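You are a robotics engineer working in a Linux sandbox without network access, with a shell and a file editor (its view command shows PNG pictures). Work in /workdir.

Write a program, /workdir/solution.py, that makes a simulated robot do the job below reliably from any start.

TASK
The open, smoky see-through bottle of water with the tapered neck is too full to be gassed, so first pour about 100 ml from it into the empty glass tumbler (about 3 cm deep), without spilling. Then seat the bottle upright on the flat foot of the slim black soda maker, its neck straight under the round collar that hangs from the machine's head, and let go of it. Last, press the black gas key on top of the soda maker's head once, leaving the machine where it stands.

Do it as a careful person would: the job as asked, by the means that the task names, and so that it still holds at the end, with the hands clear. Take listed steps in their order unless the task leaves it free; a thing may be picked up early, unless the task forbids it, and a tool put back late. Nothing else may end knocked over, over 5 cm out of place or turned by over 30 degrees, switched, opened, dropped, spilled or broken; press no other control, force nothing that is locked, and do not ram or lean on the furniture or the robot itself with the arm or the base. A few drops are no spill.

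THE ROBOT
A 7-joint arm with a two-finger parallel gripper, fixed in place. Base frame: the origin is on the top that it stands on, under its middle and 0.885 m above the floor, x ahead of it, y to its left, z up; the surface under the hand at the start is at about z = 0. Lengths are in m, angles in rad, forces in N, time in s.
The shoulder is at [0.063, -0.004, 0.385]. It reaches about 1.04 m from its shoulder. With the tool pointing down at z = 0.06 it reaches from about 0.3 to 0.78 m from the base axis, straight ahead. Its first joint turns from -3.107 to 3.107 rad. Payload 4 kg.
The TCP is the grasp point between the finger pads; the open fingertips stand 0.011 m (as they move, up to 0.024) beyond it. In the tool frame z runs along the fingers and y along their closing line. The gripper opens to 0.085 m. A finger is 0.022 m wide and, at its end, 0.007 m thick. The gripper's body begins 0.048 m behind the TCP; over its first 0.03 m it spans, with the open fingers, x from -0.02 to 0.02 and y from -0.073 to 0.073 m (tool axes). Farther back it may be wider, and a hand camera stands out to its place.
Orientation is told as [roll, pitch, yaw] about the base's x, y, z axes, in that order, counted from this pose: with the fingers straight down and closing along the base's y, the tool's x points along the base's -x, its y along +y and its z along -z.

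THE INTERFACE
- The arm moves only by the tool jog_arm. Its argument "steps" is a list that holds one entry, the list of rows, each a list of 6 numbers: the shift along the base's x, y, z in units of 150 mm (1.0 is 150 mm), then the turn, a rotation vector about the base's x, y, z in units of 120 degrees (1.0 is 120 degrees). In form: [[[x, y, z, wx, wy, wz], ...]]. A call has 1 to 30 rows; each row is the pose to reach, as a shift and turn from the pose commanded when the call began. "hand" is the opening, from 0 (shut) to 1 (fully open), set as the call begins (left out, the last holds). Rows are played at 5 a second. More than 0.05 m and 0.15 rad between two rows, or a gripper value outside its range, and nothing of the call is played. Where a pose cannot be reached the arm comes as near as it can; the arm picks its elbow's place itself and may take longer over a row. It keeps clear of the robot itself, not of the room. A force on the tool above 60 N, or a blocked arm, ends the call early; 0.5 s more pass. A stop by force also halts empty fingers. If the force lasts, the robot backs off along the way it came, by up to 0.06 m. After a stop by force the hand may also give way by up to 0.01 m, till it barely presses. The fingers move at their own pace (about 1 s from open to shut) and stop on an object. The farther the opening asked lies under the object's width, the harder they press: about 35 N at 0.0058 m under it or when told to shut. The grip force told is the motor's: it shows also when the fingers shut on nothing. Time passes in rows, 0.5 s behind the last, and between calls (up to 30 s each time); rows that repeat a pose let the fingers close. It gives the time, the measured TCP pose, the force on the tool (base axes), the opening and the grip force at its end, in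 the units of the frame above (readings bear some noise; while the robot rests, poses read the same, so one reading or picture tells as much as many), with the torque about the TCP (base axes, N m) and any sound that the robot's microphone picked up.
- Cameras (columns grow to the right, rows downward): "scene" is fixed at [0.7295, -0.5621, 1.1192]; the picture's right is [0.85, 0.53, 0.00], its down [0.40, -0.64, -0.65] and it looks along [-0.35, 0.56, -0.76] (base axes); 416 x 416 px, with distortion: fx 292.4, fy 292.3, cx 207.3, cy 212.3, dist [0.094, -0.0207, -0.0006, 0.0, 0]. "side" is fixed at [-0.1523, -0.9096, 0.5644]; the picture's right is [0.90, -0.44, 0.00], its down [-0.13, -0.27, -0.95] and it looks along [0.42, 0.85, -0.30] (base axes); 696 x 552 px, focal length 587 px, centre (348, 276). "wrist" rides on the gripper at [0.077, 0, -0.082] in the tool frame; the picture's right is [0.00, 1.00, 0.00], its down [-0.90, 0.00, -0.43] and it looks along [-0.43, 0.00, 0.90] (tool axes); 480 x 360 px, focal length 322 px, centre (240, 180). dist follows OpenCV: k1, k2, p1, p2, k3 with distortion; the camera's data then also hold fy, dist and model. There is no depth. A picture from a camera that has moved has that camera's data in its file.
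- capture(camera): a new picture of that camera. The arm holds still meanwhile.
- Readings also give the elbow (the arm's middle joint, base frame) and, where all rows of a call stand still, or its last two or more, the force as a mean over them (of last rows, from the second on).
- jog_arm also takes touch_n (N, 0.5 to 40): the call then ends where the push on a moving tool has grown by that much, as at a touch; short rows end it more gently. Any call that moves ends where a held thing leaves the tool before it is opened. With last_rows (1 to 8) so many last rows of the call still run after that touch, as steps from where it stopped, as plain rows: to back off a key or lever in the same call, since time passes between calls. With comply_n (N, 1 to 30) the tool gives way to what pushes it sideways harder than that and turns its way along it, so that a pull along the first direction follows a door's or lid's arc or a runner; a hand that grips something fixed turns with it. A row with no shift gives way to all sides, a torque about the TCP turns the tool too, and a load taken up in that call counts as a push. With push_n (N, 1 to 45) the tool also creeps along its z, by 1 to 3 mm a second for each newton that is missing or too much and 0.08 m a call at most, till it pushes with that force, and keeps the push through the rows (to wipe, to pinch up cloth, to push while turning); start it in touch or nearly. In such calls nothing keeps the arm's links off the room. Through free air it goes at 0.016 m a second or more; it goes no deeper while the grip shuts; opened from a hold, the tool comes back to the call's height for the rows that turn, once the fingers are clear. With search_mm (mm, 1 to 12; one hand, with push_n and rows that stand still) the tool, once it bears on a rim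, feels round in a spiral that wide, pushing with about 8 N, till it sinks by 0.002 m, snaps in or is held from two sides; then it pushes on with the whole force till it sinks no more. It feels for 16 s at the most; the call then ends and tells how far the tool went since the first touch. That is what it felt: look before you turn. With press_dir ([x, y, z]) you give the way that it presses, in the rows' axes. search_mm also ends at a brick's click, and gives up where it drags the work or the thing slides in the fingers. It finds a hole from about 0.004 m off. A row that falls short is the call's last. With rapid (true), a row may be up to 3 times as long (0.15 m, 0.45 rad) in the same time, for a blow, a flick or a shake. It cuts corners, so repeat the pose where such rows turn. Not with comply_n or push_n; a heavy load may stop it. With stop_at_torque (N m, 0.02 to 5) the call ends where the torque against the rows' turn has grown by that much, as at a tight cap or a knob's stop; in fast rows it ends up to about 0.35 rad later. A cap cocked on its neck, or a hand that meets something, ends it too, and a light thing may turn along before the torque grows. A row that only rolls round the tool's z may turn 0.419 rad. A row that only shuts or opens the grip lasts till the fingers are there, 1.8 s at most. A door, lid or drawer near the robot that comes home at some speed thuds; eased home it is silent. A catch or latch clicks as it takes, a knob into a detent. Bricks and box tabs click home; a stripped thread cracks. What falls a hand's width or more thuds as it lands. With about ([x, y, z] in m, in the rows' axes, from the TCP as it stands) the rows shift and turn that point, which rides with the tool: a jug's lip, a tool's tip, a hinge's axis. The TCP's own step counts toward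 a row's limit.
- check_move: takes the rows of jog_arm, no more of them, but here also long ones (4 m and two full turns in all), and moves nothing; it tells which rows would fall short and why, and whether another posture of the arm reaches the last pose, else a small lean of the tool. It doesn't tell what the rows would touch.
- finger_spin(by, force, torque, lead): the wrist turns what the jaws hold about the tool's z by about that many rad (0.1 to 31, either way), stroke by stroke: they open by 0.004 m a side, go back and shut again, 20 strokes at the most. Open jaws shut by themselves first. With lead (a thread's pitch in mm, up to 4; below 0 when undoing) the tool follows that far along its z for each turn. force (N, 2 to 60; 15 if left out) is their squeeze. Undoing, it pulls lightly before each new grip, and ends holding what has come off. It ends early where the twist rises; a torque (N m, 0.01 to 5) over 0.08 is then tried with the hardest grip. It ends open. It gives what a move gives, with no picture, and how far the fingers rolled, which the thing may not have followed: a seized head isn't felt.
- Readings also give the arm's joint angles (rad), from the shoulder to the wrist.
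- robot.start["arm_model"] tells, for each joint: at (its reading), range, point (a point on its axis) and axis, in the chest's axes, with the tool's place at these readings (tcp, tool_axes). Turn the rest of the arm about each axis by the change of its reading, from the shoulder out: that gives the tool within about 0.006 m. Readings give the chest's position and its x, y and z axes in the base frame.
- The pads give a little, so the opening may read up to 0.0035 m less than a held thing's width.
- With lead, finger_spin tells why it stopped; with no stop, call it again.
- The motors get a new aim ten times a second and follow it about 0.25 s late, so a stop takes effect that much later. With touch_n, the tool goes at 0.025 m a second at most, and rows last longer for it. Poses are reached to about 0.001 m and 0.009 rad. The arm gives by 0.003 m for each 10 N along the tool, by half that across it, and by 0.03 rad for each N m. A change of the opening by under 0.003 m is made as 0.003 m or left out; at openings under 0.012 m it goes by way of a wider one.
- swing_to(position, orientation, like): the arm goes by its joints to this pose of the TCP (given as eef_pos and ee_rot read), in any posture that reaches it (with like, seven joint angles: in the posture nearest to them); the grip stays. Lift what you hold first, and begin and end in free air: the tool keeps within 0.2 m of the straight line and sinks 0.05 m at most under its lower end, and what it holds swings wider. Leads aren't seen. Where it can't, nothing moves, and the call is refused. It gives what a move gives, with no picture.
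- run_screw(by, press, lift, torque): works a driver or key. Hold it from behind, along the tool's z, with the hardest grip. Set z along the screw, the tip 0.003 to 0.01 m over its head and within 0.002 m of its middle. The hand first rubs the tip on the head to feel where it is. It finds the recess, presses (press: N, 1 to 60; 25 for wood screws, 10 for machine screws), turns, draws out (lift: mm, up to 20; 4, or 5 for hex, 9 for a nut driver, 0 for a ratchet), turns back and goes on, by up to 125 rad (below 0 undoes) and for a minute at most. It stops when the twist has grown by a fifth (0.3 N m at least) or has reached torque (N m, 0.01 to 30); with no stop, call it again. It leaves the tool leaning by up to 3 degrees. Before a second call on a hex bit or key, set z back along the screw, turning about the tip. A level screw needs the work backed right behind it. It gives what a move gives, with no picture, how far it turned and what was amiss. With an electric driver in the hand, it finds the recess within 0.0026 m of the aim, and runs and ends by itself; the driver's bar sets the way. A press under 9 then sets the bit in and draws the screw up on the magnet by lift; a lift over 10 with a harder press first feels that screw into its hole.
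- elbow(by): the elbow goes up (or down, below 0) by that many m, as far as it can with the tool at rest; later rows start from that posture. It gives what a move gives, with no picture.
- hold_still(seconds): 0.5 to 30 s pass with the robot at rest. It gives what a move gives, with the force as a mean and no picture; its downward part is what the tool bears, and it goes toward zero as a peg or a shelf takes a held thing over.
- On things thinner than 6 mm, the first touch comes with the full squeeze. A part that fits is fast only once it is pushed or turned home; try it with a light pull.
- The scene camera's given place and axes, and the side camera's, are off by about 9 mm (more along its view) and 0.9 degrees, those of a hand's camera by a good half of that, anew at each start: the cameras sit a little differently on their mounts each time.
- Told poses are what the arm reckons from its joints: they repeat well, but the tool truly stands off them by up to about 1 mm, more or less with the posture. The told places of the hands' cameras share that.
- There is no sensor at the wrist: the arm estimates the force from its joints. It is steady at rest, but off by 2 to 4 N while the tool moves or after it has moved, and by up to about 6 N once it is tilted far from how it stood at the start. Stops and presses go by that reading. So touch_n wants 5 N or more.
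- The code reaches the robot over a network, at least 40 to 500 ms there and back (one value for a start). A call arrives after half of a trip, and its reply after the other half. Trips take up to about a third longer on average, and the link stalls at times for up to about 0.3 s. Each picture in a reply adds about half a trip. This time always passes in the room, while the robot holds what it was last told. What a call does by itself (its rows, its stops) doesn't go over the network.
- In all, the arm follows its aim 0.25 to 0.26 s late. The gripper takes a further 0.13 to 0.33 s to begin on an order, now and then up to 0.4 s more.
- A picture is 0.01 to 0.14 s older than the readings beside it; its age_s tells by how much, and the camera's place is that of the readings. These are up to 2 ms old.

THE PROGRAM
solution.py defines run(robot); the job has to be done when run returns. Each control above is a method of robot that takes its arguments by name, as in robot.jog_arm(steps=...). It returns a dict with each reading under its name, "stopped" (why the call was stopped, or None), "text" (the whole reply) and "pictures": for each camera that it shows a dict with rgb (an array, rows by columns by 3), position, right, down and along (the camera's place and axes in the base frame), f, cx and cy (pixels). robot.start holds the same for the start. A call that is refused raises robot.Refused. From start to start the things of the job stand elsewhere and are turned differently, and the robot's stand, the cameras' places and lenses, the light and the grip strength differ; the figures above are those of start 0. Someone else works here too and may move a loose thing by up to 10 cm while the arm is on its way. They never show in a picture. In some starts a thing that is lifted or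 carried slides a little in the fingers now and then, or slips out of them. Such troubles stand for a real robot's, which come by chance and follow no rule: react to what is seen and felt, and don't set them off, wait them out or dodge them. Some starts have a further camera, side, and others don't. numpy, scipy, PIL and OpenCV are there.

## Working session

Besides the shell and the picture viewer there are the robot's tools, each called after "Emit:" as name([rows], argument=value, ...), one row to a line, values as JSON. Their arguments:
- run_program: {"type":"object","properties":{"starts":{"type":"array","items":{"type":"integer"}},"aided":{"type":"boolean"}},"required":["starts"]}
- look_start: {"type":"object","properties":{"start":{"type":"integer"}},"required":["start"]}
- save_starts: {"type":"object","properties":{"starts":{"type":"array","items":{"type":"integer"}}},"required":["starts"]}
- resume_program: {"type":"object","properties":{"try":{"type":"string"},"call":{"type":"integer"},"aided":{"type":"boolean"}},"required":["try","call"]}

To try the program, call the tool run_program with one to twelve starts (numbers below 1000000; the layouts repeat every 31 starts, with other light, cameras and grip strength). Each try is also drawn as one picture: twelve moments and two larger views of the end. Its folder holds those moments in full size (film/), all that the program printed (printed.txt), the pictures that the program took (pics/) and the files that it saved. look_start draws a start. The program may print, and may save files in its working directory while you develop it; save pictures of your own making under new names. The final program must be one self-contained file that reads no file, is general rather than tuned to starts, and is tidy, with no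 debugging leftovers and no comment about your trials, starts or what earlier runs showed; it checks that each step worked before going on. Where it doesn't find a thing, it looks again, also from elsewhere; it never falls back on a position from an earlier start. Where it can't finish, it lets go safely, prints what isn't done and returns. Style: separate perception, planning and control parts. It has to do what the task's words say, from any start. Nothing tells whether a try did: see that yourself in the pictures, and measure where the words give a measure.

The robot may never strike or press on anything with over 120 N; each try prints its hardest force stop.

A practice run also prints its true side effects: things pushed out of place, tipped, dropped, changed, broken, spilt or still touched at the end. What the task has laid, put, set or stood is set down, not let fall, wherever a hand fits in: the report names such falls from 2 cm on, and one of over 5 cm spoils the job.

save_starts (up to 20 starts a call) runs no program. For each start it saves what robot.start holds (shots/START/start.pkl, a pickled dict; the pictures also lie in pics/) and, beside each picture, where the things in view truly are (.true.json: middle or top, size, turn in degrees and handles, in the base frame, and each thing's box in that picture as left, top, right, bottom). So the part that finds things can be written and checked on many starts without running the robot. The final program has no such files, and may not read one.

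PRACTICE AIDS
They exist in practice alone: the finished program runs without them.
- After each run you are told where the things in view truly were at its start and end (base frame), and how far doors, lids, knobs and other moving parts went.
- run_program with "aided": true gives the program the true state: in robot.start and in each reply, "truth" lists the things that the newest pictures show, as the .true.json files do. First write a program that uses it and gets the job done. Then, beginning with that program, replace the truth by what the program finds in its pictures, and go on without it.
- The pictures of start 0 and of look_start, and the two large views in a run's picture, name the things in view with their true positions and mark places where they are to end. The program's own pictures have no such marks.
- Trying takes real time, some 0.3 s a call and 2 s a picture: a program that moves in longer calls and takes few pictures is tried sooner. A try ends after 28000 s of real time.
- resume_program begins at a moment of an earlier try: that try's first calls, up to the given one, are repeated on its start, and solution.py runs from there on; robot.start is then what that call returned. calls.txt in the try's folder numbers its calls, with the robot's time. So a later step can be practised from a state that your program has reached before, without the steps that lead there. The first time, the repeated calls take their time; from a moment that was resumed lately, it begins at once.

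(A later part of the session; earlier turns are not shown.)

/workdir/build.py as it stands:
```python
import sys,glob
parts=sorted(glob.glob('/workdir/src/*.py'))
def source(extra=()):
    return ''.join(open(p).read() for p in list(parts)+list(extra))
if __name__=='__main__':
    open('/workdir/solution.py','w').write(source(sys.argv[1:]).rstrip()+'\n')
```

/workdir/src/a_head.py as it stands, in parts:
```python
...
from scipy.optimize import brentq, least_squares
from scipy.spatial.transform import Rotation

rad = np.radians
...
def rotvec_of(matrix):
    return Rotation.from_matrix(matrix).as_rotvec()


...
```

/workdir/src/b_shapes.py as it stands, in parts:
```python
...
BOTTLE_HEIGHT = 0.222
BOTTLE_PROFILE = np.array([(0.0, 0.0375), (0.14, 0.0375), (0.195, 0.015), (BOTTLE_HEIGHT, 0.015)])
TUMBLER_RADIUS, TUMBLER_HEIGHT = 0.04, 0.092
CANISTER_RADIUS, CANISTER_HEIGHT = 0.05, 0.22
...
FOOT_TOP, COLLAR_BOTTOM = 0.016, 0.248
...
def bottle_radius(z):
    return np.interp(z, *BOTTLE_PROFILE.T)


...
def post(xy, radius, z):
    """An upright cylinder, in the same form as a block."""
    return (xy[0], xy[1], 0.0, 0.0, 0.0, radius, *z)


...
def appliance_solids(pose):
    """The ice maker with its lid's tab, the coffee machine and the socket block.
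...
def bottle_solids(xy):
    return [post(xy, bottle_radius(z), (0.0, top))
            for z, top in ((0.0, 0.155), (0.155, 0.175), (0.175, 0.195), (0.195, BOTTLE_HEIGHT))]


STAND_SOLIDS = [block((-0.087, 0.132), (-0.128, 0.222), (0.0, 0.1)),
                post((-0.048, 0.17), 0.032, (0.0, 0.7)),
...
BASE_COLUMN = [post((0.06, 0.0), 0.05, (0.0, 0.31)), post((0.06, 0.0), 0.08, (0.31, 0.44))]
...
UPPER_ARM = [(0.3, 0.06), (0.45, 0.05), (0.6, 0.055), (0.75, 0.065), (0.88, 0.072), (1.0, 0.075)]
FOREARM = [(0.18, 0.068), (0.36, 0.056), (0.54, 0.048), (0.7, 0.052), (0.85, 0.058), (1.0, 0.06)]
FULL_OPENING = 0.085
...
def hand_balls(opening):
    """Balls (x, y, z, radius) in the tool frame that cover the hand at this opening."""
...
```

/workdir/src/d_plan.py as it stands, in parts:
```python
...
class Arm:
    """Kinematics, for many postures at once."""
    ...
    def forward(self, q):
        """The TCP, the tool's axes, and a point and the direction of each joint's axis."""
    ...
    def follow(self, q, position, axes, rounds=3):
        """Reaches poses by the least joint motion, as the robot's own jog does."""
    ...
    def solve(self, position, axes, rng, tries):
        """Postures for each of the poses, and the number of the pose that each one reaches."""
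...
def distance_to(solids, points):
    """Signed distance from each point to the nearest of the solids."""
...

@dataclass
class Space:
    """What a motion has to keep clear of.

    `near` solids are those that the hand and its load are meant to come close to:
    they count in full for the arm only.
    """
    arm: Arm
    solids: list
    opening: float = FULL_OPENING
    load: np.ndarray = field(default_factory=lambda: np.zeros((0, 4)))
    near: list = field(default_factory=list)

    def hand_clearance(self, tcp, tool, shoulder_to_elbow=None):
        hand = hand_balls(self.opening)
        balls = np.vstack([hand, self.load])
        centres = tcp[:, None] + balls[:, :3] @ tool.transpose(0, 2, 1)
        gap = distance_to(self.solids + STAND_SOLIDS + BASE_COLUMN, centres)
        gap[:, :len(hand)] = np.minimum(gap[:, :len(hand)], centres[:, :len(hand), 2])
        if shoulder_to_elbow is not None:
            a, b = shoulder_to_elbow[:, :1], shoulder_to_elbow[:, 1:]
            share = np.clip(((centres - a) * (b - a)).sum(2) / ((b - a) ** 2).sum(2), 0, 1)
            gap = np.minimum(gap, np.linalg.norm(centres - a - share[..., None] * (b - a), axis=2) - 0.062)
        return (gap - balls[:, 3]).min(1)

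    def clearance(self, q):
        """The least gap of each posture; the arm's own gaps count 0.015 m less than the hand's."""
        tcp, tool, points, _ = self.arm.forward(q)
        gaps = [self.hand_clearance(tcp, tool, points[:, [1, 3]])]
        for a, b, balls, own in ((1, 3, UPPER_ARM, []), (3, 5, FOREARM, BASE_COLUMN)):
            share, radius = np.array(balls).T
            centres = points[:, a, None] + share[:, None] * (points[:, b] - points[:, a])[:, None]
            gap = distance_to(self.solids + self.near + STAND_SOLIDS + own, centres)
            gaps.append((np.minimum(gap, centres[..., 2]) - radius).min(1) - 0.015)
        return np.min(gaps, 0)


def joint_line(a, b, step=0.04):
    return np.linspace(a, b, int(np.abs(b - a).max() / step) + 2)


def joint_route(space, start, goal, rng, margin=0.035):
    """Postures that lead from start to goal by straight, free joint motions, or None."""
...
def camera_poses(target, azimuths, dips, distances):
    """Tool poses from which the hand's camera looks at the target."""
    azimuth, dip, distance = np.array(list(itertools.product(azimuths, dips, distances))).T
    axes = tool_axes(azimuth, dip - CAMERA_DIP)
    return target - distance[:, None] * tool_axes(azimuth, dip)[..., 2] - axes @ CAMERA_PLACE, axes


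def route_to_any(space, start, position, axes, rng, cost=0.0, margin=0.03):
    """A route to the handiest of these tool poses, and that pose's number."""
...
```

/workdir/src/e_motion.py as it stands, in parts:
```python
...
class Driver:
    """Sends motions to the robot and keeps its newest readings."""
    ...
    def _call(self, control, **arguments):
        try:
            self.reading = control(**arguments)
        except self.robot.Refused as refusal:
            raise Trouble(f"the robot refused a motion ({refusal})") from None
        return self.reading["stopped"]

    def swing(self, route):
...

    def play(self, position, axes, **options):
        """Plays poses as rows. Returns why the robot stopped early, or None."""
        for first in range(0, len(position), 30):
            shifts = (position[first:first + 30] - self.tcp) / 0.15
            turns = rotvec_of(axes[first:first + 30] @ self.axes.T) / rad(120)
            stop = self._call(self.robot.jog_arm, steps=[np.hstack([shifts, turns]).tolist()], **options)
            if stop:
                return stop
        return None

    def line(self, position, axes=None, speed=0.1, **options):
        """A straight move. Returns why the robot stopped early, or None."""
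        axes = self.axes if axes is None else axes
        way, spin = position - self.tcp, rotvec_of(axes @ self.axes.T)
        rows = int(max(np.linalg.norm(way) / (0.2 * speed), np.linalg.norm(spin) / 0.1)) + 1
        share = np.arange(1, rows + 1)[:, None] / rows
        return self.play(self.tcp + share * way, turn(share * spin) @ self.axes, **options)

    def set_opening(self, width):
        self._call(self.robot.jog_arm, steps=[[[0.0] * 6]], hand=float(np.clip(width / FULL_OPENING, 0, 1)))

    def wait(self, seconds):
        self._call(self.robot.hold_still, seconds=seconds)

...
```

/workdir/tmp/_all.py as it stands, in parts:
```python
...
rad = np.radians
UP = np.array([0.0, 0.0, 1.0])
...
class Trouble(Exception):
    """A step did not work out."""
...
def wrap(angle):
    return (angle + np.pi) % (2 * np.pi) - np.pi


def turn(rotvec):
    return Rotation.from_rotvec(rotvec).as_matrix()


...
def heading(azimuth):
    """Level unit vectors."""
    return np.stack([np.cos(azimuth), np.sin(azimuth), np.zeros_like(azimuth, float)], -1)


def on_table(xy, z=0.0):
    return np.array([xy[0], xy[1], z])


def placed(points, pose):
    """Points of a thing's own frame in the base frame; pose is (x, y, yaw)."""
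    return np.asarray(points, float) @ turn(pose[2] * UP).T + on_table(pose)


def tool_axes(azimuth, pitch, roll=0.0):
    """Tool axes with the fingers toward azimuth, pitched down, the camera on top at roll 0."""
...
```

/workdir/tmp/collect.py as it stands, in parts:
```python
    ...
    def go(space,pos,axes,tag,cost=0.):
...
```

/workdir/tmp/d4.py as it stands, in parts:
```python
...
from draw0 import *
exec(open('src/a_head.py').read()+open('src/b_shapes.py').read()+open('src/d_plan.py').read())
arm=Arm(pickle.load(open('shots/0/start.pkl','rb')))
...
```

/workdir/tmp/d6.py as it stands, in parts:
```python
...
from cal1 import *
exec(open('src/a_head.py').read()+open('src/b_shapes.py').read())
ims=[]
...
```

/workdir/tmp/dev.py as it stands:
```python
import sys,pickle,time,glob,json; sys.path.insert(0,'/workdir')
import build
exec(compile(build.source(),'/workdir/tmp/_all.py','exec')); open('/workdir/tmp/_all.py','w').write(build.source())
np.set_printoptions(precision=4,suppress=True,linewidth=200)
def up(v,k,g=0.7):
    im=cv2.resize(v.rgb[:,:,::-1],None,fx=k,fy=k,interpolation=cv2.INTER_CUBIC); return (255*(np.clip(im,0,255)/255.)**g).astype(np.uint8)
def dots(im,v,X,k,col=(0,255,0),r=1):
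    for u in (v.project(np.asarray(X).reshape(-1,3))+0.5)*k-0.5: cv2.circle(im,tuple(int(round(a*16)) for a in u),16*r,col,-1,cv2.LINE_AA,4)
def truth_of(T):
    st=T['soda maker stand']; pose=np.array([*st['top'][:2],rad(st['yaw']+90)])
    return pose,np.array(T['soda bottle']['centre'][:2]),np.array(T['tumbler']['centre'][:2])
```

View /workdir/tmp/v.png

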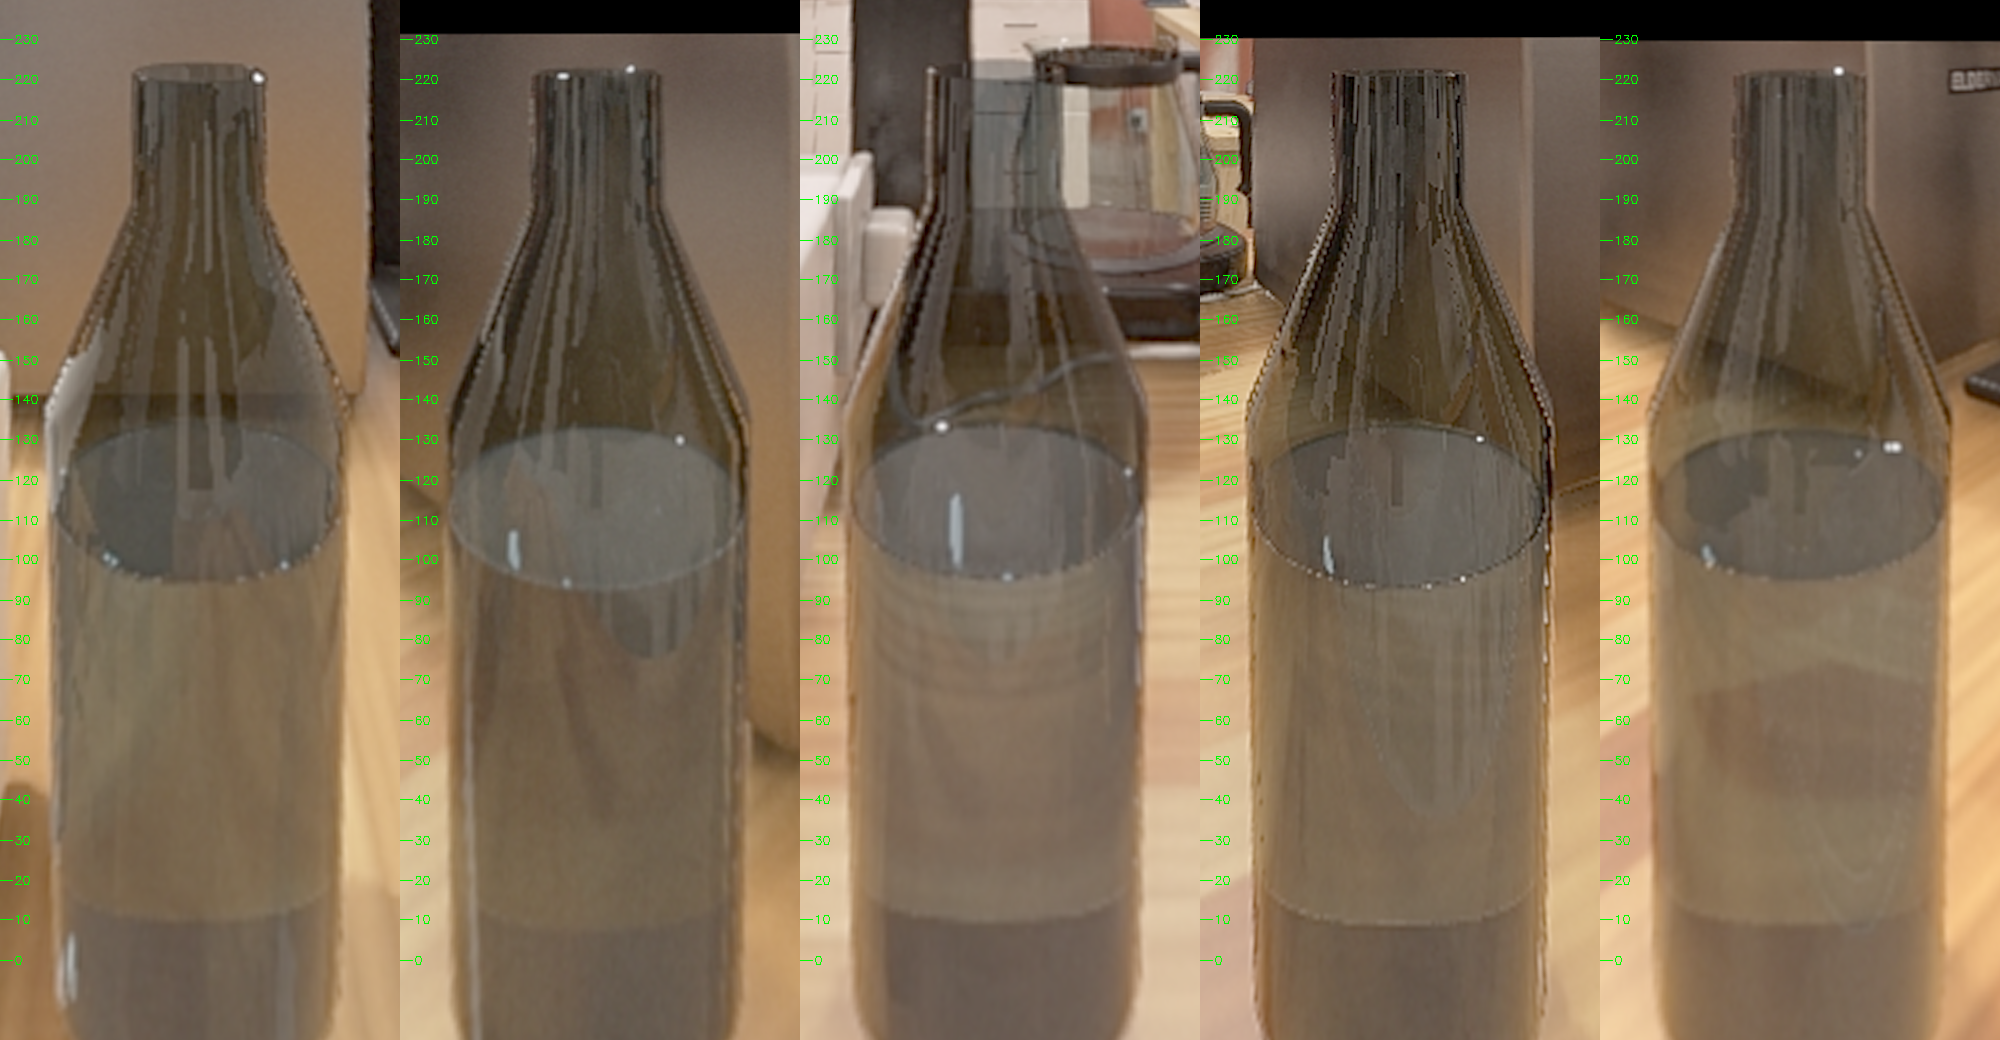

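```bash
cd /workdir; python - <<'EOF'
import re
p='src/b_shapes.py'; s=open(p).read()
s=s.replace("BOTTLE_PROFILE = np.array([(0.0, 0.0375), (0.14, 0.0375), (0.195, 0.015), (BOTTLE_HEIGHT, 0.015)])",
"BODY_RADIUS, NECK_RADIUS, BOTTLE_WALL = 0.0375, 0.0165, 0.002\nBOTTLE_PROFILE = np.array([(0.0, BODY_RADIUS), (0.133, BODY_RADIUS), (0.188, NECK_RADIUS),\n                           (BOTTLE_HEIGHT, NECK_RADIUS)])")
s=s.replace("for z, top in ((0.0, 0.155), (0.155, 0.175), (0.175, 0.195), (0.195, BOTTLE_HEIGHT))]","for z, top in ((0.0, 0.15), (0.15, 0.17), (0.17, 0.188), (0.188, BOTTLE_HEIGHT))]")
s=s.replace('''STAND_SOLIDS = [''','''@dataclass
class Scene:
    """Where the things stand: the soda maker by (x, y, yaw), the others by (x, y)."""
    maker: np.ndarray = None
    canister: np.ndarray = None
    bottle: np.ndarray = None
    tumbler: np.ndarray = None

    def solids(self, *names):
        shapes = {"maker": soda_maker_solids, "bottle": bottle_solids,
                  "canister": lambda xy: [post(xy, CANISTER_RADIUS, (0.0, CANISTER_HEIGHT))],
                  "tumbler": lambda xy: [post(xy, TUMBLER_RADIUS, (0.0, TUMBLER_HEIGHT))]}
        return [solid for name in names if getattr(self, name) is not None
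                for solid in shapes[name](getattr(self, name))]

    def solids_but(self, *names):
        others = [name for name in ("maker", "canister", "bottle", "tumbler") if name not in names]
        return self.solids(*others) + appliance_solids(self.maker)


STAND_SOLIDS = [''')
open(p,'w').write(s)

p='src/d_plan.py'; s=open(p).read()
a=s.index('@dataclass\nclass Space'); b=s.index('def joint_line')
s=s[:a]+'''@dataclass
class Space:
    """What a motion has to keep clear of.

    The hand is meant to come close to the `taken` solids and its load to the `served` ones.
    """
    arm: Arm
    solids: list
    opening: float = FULL_OPENING
    load: np.ndarray = field(default_factory=lambda: np.zeros((0, 4)))
    taken: list = field(default_factory=list)
    served: list = field(default_factory=list)

    def gaps(self, q):
        """The least gaps of the hand, the load and the arm; the arm's count 0.015 m less."""
        tcp, tool, points, _ = self.arm.forward(q)
        shoulder, upper_arm = points[:, 1, None], (points[:, 3] - points[:, 1])[:, None]
        fixed, gaps = self.solids + STAND_SOLIDS, []
        for balls, solids, floor in ((hand_balls(self.opening), self.served, 0.0), (self.load, [], -1.0)):
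            centres = tcp[:, None] + balls[:, :3] @ tool.transpose(0, 2, 1)
            share = np.clip(((centres - shoulder) * upper_arm).sum(2) / (upper_arm ** 2).sum(2), 0, 1)
            gap = np.min([distance_to(fixed + BASE_COLUMN + solids, centres), centres[..., 2] - floor,
                          np.linalg.norm(centres - shoulder - share[..., None] * upper_arm, axis=2) - 0.062], 0)
            gaps.append((gap - balls[:, 3]).min(1, initial=1.0))
        for a, b, balls, own in ((1, 3, UPPER_ARM, []), (3, 5, FOREARM, BASE_COLUMN)):
            share, radius = np.array(balls).T
            centres = points[:, a, None] + share[:, None] * (points[:, b] - points[:, a])[:, None]
            gap = np.minimum(distance_to(fixed + self.taken + self.served + own, centres), centres[..., 2])
            gaps.append((gap - radius).min(1) - 0.015)
        return np.array(gaps)

    def clearance(self, q):
        return self.gaps(q).min(0)

    def track(self, q, position, axes, least=0.008):
        """Follows paths (n, steps) from n postures. Gives the last postures and each path's risk."""
        q, alive, worst = q.copy(), np.arange(len(q)), np.zeros((5, len(q)))
        risk = np.full(len(q), np.inf)
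        least = np.minimum(least, self.gaps(q) - 0.002) if len(q) else least
        for step in range(position.shape[1]):
            if not len(alive):
                break
            before = q[alive]
            q[alive], reached = self.arm.follow(before, position[alive, step], axes[alive, step])
            gaps, room = self.gaps(q[alive]), self.arm.room(q[alive])
            now = np.vstack([np.exp(-gaps / 0.015), np.exp(-room / 0.12) * 3]) * 4
            worst[:, alive] = np.maximum(worst[:, alive], now) + now / position.shape[1]
            smooth = np.abs(q[alive] - before).max(1) < 0.45
            alive = alive[reached & smooth & (gaps > least[:, alive]).all(0) & (room > 0.1)]
        risk[alive] = worst[:, alive].sum(0)
        return q, risk


'''+s[b:]
s=s.rstrip()+'''


# Handling the bottle. A place is (x, y, height of its base, azimuth of the hand).

CARRY_HEIGHT = 0.015
APPROACH = 0.11


@dataclass(frozen=True)
class Grip:
    """A hold on the upright bottle: the TCP's height on it, the hand's pitch, and its openings."""
    height: float
    pitch: float
    width: float
    opening: float

    def poses(self, places):
        return places[..., :3] + self.height * UP, tool_axes(places[..., 3], self.pitch)

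    def load(self):
        z = np.array([0.02, 0.05, 0.08, 0.11, 0.135, 0.16, 0.185, 0.21])
        return np.c_[(z[:, None] - self.height) * tool_axes(0.0, self.pitch)[2], bottle_radius(z) + 0.003]

    def holding(self, arm, solids, served=()):
        return Space(arm, solids, self.width, self.load(), served=list(served))


BODY_GRIP = Grip(0.092, rad(13), 2 * BODY_RADIUS, FULL_OPENING)
NECK_GRIP = Grip(0.2025, rad(6), 2 * NECK_RADIUS, 0.052)


def backed_off(places, distances):
    """For each place, the places that lie so far back along the hand's azimuth."""
    back = np.pad(heading(places[..., 3]), [(0, 0)] * (places.ndim - 1) + [(0, 1)])
    return places[..., None, :] - np.asarray(distances)[:, None] * back[..., None, :]


@dataclass
class Starts:
    """Ways to hold the bottle: postures before and at the grasp, the bottle's places, their risks."""
    before: np.ndarray
    holding: np.ndarray
    places: np.ndarray
    risks: np.ndarray


def grasp_starts(arm, scene, grip, rng):
    azimuth = np.arange(-np.pi, np.pi, rad(5))
    places = np.c_[np.tile([*scene.bottle, 0.0], (len(azimuth), 1)), azimuth]
    position, axes = grip.poses(backed_off(places, np.linspace(APPROACH, 0.0, 6)))
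    space = Space(arm, scene.solids_but("bottle"), grip.opening, taken=scene.solids("bottle"))
    before, which = arm.solve(position[:, 0], axes[:, 0], rng, 24)
    free = space.clearance(before) > 0.012
    before, which = before[free], which[free]
    holding, risks = space.track(before, position[which], axes[which])
    good = np.isfinite(risks)
    return Starts(before[good], holding[good], places[which[good]] + [0, 0, CARRY_HEIGHT, 0], risks[good])


@dataclass
class Goals:
    """Places to carry the bottle to, the tool's path that follows at each, and that path's space."""
    places: np.ndarray
    position: np.ndarray
    axes: np.ndarray
    space: Space
    costs: np.ndarray
    least: float = 0.008


@dataclass
class Carry:
    start: int
    goal: int
    places: np.ndarray
    cost: float


def pour_poses(grip, places, toward, tumbler, tilts):
    """The tool's poses while the bottle tilts from its places till its lip is over the tumbler."""
    ahead, tilts = heading(toward)[:, None], np.asarray(tilts)
    spin = turn((np.cross(UP, ahead) * tilts[:, None]).reshape(-1, 3)).reshape(len(places), -1, 3, 3)
    share = np.sin(np.pi / 2 * np.minimum(tilts / rad(48), 1.0))[:, None]
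    lip = ((1 - share) * (places[:, None, :3] + NECK_RADIUS * ahead) + share * (on_table(tumbler) - 0.012 * ahead))
    lowest = BOTTLE_HEIGHT * np.cos(tilts) + (BODY_RADIUS - NECK_RADIUS) * np.sin(tilts)
    lip[..., 2] = np.maximum(CARRY_HEIGHT + lowest, TUMBLER_HEIGHT + 0.028)
    to_tcp = (grip.height - BOTTLE_HEIGHT) * UP - NECK_RADIUS * ahead
    return lip + (spin @ to_tcp[..., None])[..., 0], spin @ grip.poses(places)[1][:, None]


def pour_goals(arm, scene, grip, sides=(45, 60, 75, 90)):
    """The bottle beside the tumbler; it will tilt toward a side of the hand."""
    toward, side = np.array(list(itertools.product(np.arange(-np.pi, np.pi, rad(10)),
                                                   rad(np.r_[sides, np.negative(sides)])))).T
    places = np.c_[on_table(scene.tumbler, CARRY_HEIGHT) - 0.115 * heading(toward), toward - side]
    position, axes = pour_poses(grip, places, toward, scene.tumbler, rad(np.arange(6, 91, 7.0)))
    space = grip.holding(arm, scene.solids_but("bottle", "tumbler"), scene.solids("tumbler"))
    return Goals(places, position, axes, space, 1.5 * np.abs(np.abs(side) - rad(45)))


def staging_goals(arm, scene, grip):
    """Places in front of the soda maker where the hand can let go and back off."""
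    u, v, azimuth = np.array(list(itertools.product((-0.18, -0.23, -0.29, -0.36), (-0.02, -0.06, -0.11, 0.03),
                                                    np.arange(-np.pi, np.pi, rad(12))))).T
    places = np.c_[placed(np.c_[u, v, np.full(len(u), CARRY_HEIGHT)], scene.maker), azimuth]
    position, axes = grip.poses(backed_off(places - [0, 0, CARRY_HEIGHT, 0], np.linspace(0.0, APPROACH, 5)))
    roomy = distance_to(scene.solids_but("bottle"), places[:, :3]) > BODY_RADIUS + 0.04
    return Goals(places[roomy], position[roomy], axes[roomy], Space(arm, scene.solids_but("bottle"), grip.opening),
                 8 * np.hypot(u + 0.2, 2 * (v + 0.04))[roomy])


SEAT_RUN = 0.13


def seat_goals(arm, scene, grip):
    """Places before the soda maker's foot, from which the bottle goes straight in."""
    azimuth = scene.maker[2] + rad(np.arange(0.0, 21.0, 2.0))
    seats = np.c_[np.tile(on_table(scene.maker, FOOT_TOP + 0.005), (len(azimuth), 1)), azimuth]
    places = seats[:, None] - np.linspace(SEAT_RUN, 0.0, 8)[:, None] * np.r_[heading(scene.maker[2]), 0.0]
    leaving = backed_off(seats, np.linspace(0.0, APPROACH, 5))
    position, axes = grip.poses(np.concatenate([places, leaving], 1))
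    return Goals(places[:, 0], position, axes, Space(arm, scene.solids_but("bottle"), grip.opening),
                 np.zeros(len(seats)), least=0.002)


def plan_carry(space, grip, starts, goals, rng, samples=900):
    """The least risky way from one of the starts to one of the goals, low over the table."""
    q, which = space.arm.solve(goals.position[:, 0], goals.axes[:, 0], rng, max(5, 300 // len(goals.places)))
    free = goals.space.clearance(q) > goals.least
    goal_risks = np.full(len(goals.places), np.inf)
    which = which[free]
    np.minimum.at(goal_risks, which,
                  goals.space.track(q[free], goals.position[which], goals.axes[which], goals.least)[1])
    if not len(starts.places) or not np.isfinite(goal_risks).any():
        raise Trouble("no free way for the bottle")
    prior = (starts.risks[:, None] + goal_risks + goals.costs
             + 0.7 * np.abs(wrap(goals.places[:, 3] - starts.places[:, 3, None]))).ravel()
    best, share = None, np.linspace(0.0, 1.0, 33)[:, None]
    for warmth in (0.7, 1.5, 3.0, 6.0):
        weight = np.exp((prior.min() - prior) / warmth)
        start, goal = np.divmod(rng.choice(len(prior), samples, p=weight / weight.sum()), len(goals.places))
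        way = goals.places[goal] - starts.places[start]
        way[:, 3] = wrap(way[:, 3] + rng.normal(0, 0.3 * warmth, samples)) // 1e9 * 0 + wrap(way[:, 3])
        bows = rng.normal(0, [0.1, 0.1, 0.0, 0.35], (2, samples, 4)) * rng.uniform(0, 1.5, (samples, 1))
        places = (starts.places[start, None] + share * way[:, None] + np.sin(np.pi * share) * bows[0][:, None]
                  + 0.3 * np.sin(2 * np.pi * share) * bows[1][:, None])
        q, costs = space.track(starts.holding[start], *grip.poses(places))
        on = np.flatnonzero(np.isfinite(costs))
        costs[on] += goals.space.track(q[on], goals.position[goal[on]], goals.axes[goal[on]], goals.least)[1]
        costs += (starts.risks[start] + goals.costs[goal]
                  + np.linalg.norm(np.diff(places, axis=1) * [2, 2, 2, 0.4], axis=2).sum(1))
        k = int(np.argmin(costs))
        if np.isfinite(costs[k]) and (best is None or costs[k] < best.cost):
            best = Carry(start[k], goal[k], places[k], costs[k])
        if best is not None and best.cost < prior.min() + 2.0 + 2 * warmth:
            break
    if best is None:
        raise Trouble("no free way for the bottle")
    return best


'''
s=s.replace("way[:, 3] = wrap(way[:, 3] + rng.normal(0, 0.3 * warmth, samples)) // 1e9 * 0 + wrap(way[:, 3])","way[:, 3] = wrap(way[:, 3])")
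open(p,'w').write(s)
EOF
cat > tmp/p1.py <<'EOF'
exec(open('/workdir/tmp/dev.py').read())
def scene_of(s):
    T={}
    for f in glob.glob(f'/workdir/shots/{s}/pics/*.true.json')+glob.glob(f'/workdir/shots/{s}/*.true.json'):
        d=json.load(open(f))
        for t in (d if isinstance(d,list) else d.get('things',[])): T[t['name']]=t
    pose,bo,tu=truth_of(T)
    return Scene(pose,placed([0.005,-0.11,0],pose)[:2],bo,tu)
if __name__=='__main__':
  for s in map(int,sys.argv[1:]):
    start=pickle.load(open(f'/workdir/shots/{s}/start.pkl','rb')); arm=Arm(start); rng=np.random.default_rng(0)
    try: sc=scene_of(s)
    except KeyError as e: print(s,'no',e); continue
    t=time.time(); g=BODY_GRIP
    try:
        st=grasp_starts(arm,sc,g,rng); go=pour_goals(arm,sc,g); sp=g.holding(arm,sc.solids_but('bottle'))
        c=plan_carry(sp,g,st,go,rng)
        q,_=sp.track(st.holding[c.start][None],*g.poses(c.places[None]))
        print(s,'b',sc.bottle,'t',sc.tumbler,'m',sc.maker,'| starts',len(st.risks),'risk %.1f'%st.risks[c.start],'cost %.1f'%c.cost,'gc %.1f'%go.costs[c.goal],'az',np.degrees(c.places[[0,-1],3]).round(),'%.1fs'%(time.time()-t),end=' | '); t=time.time()
        st2=Starts(q,q,c.places[-1:],np.zeros(1)); go2=staging_goals(arm,sc,g); c2=plan_carry(sp,g,st2,go2,rng)
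        print('stage %.1f gc %.1f'%(c2.cost,go2.costs[c2.goal]),'%.1fs'%(time.time()-t),end=' | '); t=time.time()
        sc.bottle=c2.places[-1,:2]; g=NECK_GRIP
        st=grasp_starts(arm,sc,g,rng); go=seat_goals(arm,sc,g); sp=g.holding(arm,sc.solids_but('bottle'))
        c=plan_carry(sp,g,st,go,rng)
        print('seat %.1f'%c.cost,'az',np.degrees(wrap(c.places[[0,-1],3]-sc.maker[2])).round(),'%.1fs'%(time.time()-t))
    except Trouble as e: print(s,'TROUBLE',e)
EOF
ls shots/0 shots/0/pics; python tmp/p1.py 0 1 2 3
```

```text
shots/0:
pics
start.pkl

shots/0/pics:
000_scene.json
000_scene.png
000_scene.true.json
000_side.json
000_side.png
000_side.true.json
000_wrist.json
000_wrist.png
000_wrist.true.json
0 b [ 0.334 -0.013] t [ 0.215 -0.318] m [0.733  0.151  0.7854] | starts 87 risk 0.8 cost 9.4 gc 0.0 az [95. 35.] 1.2s | stage 5.4 gc 0.4 0.6s | seat 5.6 az [20.  6.] 0.7s
1 b [0.494 0.035] t [ 0.215 -0.351] m [0.733  0.151  0.7854] | starts 173 risk 0.6 cost 6.2 gc 0.0 az [75. 25.] 1.1s | stage 5.5 gc 0.4 0.6s | seat 5.5 az [5. 6.] 0.8s
2 b [0.229 0.429] t [ 0.36  -0.029] m [0.312  0.625  1.5708] | starts 178 risk 0.5 cost 6.1 gc 0.4 az [130. 100.] 1.1s | stage 4.0 gc 0.4 0.5s | seat 6.4 az [20.  6.] 0.8s
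3 b [0.218 0.429] t [0.14  0.276] m [0.486  0.54   0.7854] | starts 164 risk 0.4 cost 4.4 gc 0.8 az [135. 155.] 0.8s | stage 2.6 gc 0.4 0.6s | seat 14.1 az [70.  6.] 1.0s
```

```bash
cd /workdir; python - <<'EOF'
p='src/a_head.py'; s=open(p).read()
s=s.replace("import Rotation\n","import Rotation, Slerp\n"); open(p,'w').write(s)
p='src/e_motion.py'; s=open(p).read()
a=s.index('    def play('); b=s.index('    def set_opening')
s=s[:a]+'''    def play(self, position, axes, **options):
        """Plays poses as the rows of one call. Returns why the robot stopped early, or None."""
        rows = np.hstack([(position - self.tcp) / 0.15, rotvec_of(axes @ self.axes.T) / rad(120)])
        return self._call(self.robot.jog_arm, steps=[rows.tolist()], **options)

    def glide(self, position, axes, speed=0.12, spin=0.45, **options):
        """Moves on through the poses, easing in and out. Returns why the robot stopped early, or None."""
        position = np.vstack([self.tcp, position])
        turns = Rotation.from_matrix(np.concatenate([self.axes[None], np.reshape(axes, (-1, 3, 3))]))
        times = np.r_[0, np.cumsum(1e-6 + np.maximum(np.linalg.norm(np.diff(position, axis=0), axis=1) / speed,
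                                                     (turns[1:] * turns[:-1].inv()).magnitude() / spin))]
        ends = np.linspace(0, times[-1], int(times[-1] / 3.7) + 2)
        for begin, end in zip(ends, ends[1:]):
            rows = int((end - begin) * np.pi / 2 / 0.2) + 1
            at = np.minimum(begin + (end - begin) * np.sin(np.pi / 2 * np.arange(1, rows + 1) / rows) ** 2, end)
            stop = self.play(np.column_stack([np.interp(at, times, axis) for axis in position.T]),
                             Slerp(times, turns)(at).as_matrix(), **options)
            if stop:
                return stop
        return None

'''+s[b:]
open(p,'w').write(s)
p='src/d_plan.py'; s=open(p).read()
s=s.replace('''def pour_poses(''','''def water_volume(level):
    z = np.linspace(BOTTLE_WALL, level, 200)
    return 1e6 * np.pi * np.mean((bottle_radius(z) - BOTTLE_WALL) ** 2) * np.ptp(z)


def kept_volume(tilt):
    """What stays in the bottle at this tilt."""
    z = np.linspace(BOTTLE_WALL, BOTTLE_HEIGHT, 400)
    radius = bottle_radius(z) - BOTTLE_WALL
    shore = np.clip((radius[-1] - (BOTTLE_HEIGHT - z) / np.tan(tilt)) / radius, -1, 1)
    return 1e6 * np.mean(radius ** 2 * (np.arccos(shore) - shore * np.sqrt(1 - shore ** 2))) * np.ptp(z)


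def tilt_keeping(volume):
    return brentq(lambda tilt: kept_volume(tilt) - np.clip(volume, 200, 640), rad(5), rad(95))


def pour_poses(''')
open(p,'w').write(s)
EOF
cat > tmp/x1.py <<'EOF'
import pickle,time
def run(robot):
    np.set_printoptions(precision=4,suppress=True,linewidth=200)
    d=Driver(robot); rng=np.random.default_rng(0); log=[]; arm=d.arm
    F=open('log.txt','w')
    def P(*a): print(*a,file=F,flush=True)
    T={t['name']:t for t in robot.start['truth']}
    st=T['soda maker stand']; pose=np.array([*st['top'][:2],rad(st['yaw']+90)])
    sc=Scene(pose,placed([0.005,-0.11,0],pose)[:2],np.array(T['soda bottle']['centre'][:2]),np.array(T['tumbler']['centre'][:2]))
    def note(tag,cams=('wrist',)):
        r=d.reading
        pics={}
        tr={}
        for c in cams:
            try:
                rep=robot.capture(camera=c); pics[c]=rep['pictures'][c]
                for t in rep.get('truth',[]): tr[t['name']]=t
            except robot.Refused as e: pass
        b=tr.get('soda bottle',{}); tu=tr.get('tumbler',{})
        P(tag,'t',r['clock'],'tcp',d.tcp,'open',r['opening'],'grip',r['grip_force'],'F',d.force,'stop',r.get('stopped'),{k:v for k,v in r.items() if 'sound' in k or 'hear' in k},'| B',b.get('centre'),b.get('tilt'),'T',tu.get('centre'))
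        log.append((tag,pics,d.tcp,d.axes,tr,r['text'] if 'text' in r else ''))
        return tr
    g=BODY_GRIP
    starts=grasp_starts(arm,sc,g,rng); go=pour_goals(arm,sc,g); sp=g.holding(arm,sc.solids_but('bottle'))
    c=plan_carry(sp,g,starts,go,rng)
    d.swing(joint_route(Space(arm,sc.solids_but()),d.q,starts.before[c.start],rng))
    note('pre')
    here=c.places[0]-[0,0,CARRY_HEIGHT,0]
    d.glide(*g.poses(backed_off(here,[0.055]))); note('half')
    d.glide(*g.poses(here[None]),speed=0.05); note('at')
    d.set_opening(0.0); note('shut')
    d.glide(*g.poses(c.places[:1]),speed=0.05); note('lifted')
    d.glide(*g.poses(c.places)); note('carried',('wrist','side','scene'))
    P('q',d.q)
    place=c.places[-1:]; toward=np.array([np.arctan2(*(sc.tumbler-place[0,:2])[::-1])])
    def tilt(a,b,**k):
        p,ax=pour_poses(g,place,toward,sc.tumbler,rad(np.linspace(a,b,int(abs(b-a)/3)+2)))
        return d.glide(p[0,1:],ax[0,1:],**k)
    tilt(0,54); note('54',('wrist','side'))
    a=54
    for b in range(57,82,3):
        tilt(a,b,spin=0.1); P('  text',d.reading['text'][-300:].replace('\n',' | ')); a=b
        d.wait(2); note(str(b),('wrist','side')); P('  text',d.reading['text'][-300:].replace('\n',' | '))
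        if b>=66:
            tilt(b,0); d.wait(1); note('up%d'%b,('wrist','side')); tilt(0,b-3); a=b-3
    tilt(a,0)
    d.glide(*g.poses(place-[0,0,CARRY_HEIGHT+0.002,0]),speed=0.02,touch_n=6); note('down')
    d.set_opening(0.085); d.glide(*g.poses(backed_off(place[0]-[0,0,CARRY_HEIGHT-0.001,0],[0.11]))); note('off',('wrist','side'))
    sc.bottle=place[0,:2]
    sp=Space(arm,sc.solids_but()); allaz=rad(np.arange(-180,180,15.))
    for tag,tg,dips,dist in [('tumbler',on_table(sc.tumbler,0.04),[35,40],[0.2,0.25]),('tumbler2',on_table(sc.tumbler,0.04),[55,60],[0.2,0.25])]:
        try:
            route,k=route_to_any(sp,d.q,*camera_poses(tg,allaz,rad(dips),dist),rng); d.swing(route); note(tag)
        except Trouble as e: P(e)
    pickle.dump((robot.start,log),open('data.pkl','wb'))
EOF
python build.py tmp/x1.py; python - <<'EOF'
exec(open('/workdir/tmp/dev.py').read())
for l in (0.09,0.115,0.133,0.16): print(l,water_volume(l),np.degrees(tilt_keeping(water_volume(l))),np.degrees(tilt_keeping(water_volume(l)-100)))
print([(a,round(kept_volume(rad(a)))) for a in range(45,91,3)])
EOF
```

```text
0.09 348.4089084684151 82.7342074687436 86.27895538677728
0.115 447.38871201057856 79.0749391734156 82.77053084354402
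0.133 518.6541705609362 75.84188588227036 80.17787575210649
0.16 596.8792792502112 68.94291256975708 76.97657378642603
[(45, 645), (48, 644), (51, 643), (54, 642), (57, 639), (60, 635), (63, 627), (66, 615), (69, 596), (72, 571), (75, 533), (78, 474), (81, 396), (84, 313), (87, 228), (90, 148)]
```

Emit:
run_program(starts=[0], aided=true)

```text
start 0: the program ran to its end; ended at 152 s after 96 calls; force stops 0; side effects: none; picture: runs/006_start0/film.png
truly, at the start (base frame, m): soda bottle middle [0.334, -0.013, 0.111], turned -90.0 degrees; tumbler middle [0.215, -0.318, 0.046], turned 178.0 degrees; soda maker stand top [0.733, 0.151, 0.016], turned -45.0 degrees; soda maker gas key middle [0.751, 0.168, 0.34], slid to -0.0 (shut 0.0, open 0.004); ice maker ice key middle [0.421, 0.407, 0.416], slid to -0.0 (shut 0.0, open 0.004); ice maker lid middle [0.603, 0.295, 0.407], turned to -0.0 degrees (shut 0.0, open 100.0); coffee machine lid middle [0.168, 0.387, 0.346], turned to -0.0 degrees (shut 0.0, open 100.0)
truly, at the end (base frame, m): soda bottle middle [0.109, -0.292, 0.111], turned -145.0 degrees; tumbler middle [0.215, -0.318, 0.046], turned 178.0 degrees; soda maker stand top [0.733, 0.151, 0.016], turned -45.0 degrees; soda maker gas key middle [0.751, 0.168, 0.34], slid to -0.0 (shut 0.0, open 0.004)
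truly, parts that move: soda maker gas key slides from 0 (shut) to 4 (open) mm: -0 at the start, -0 to -0 on the way, -0 at the end; ice maker ice key slides from 0 (shut) to 4 (open) mm: -0 at the start, -0 to -0 on the way, -0 at the end; ice maker lid turns from 0 (shut) to 100 (open) degrees: -0 at the start, -0 to -0 on the way, -0 at the end; coffee machine lid turns from 0 (shut) to 100 (open) degrees: -0 at the start, -0 to -0 on the way, -0 at the end; soda maker bottle collar slides from 0 (shut) to 30 (open) mm: 0 at the start, 0 to 0 on the way, 0 at the end
```

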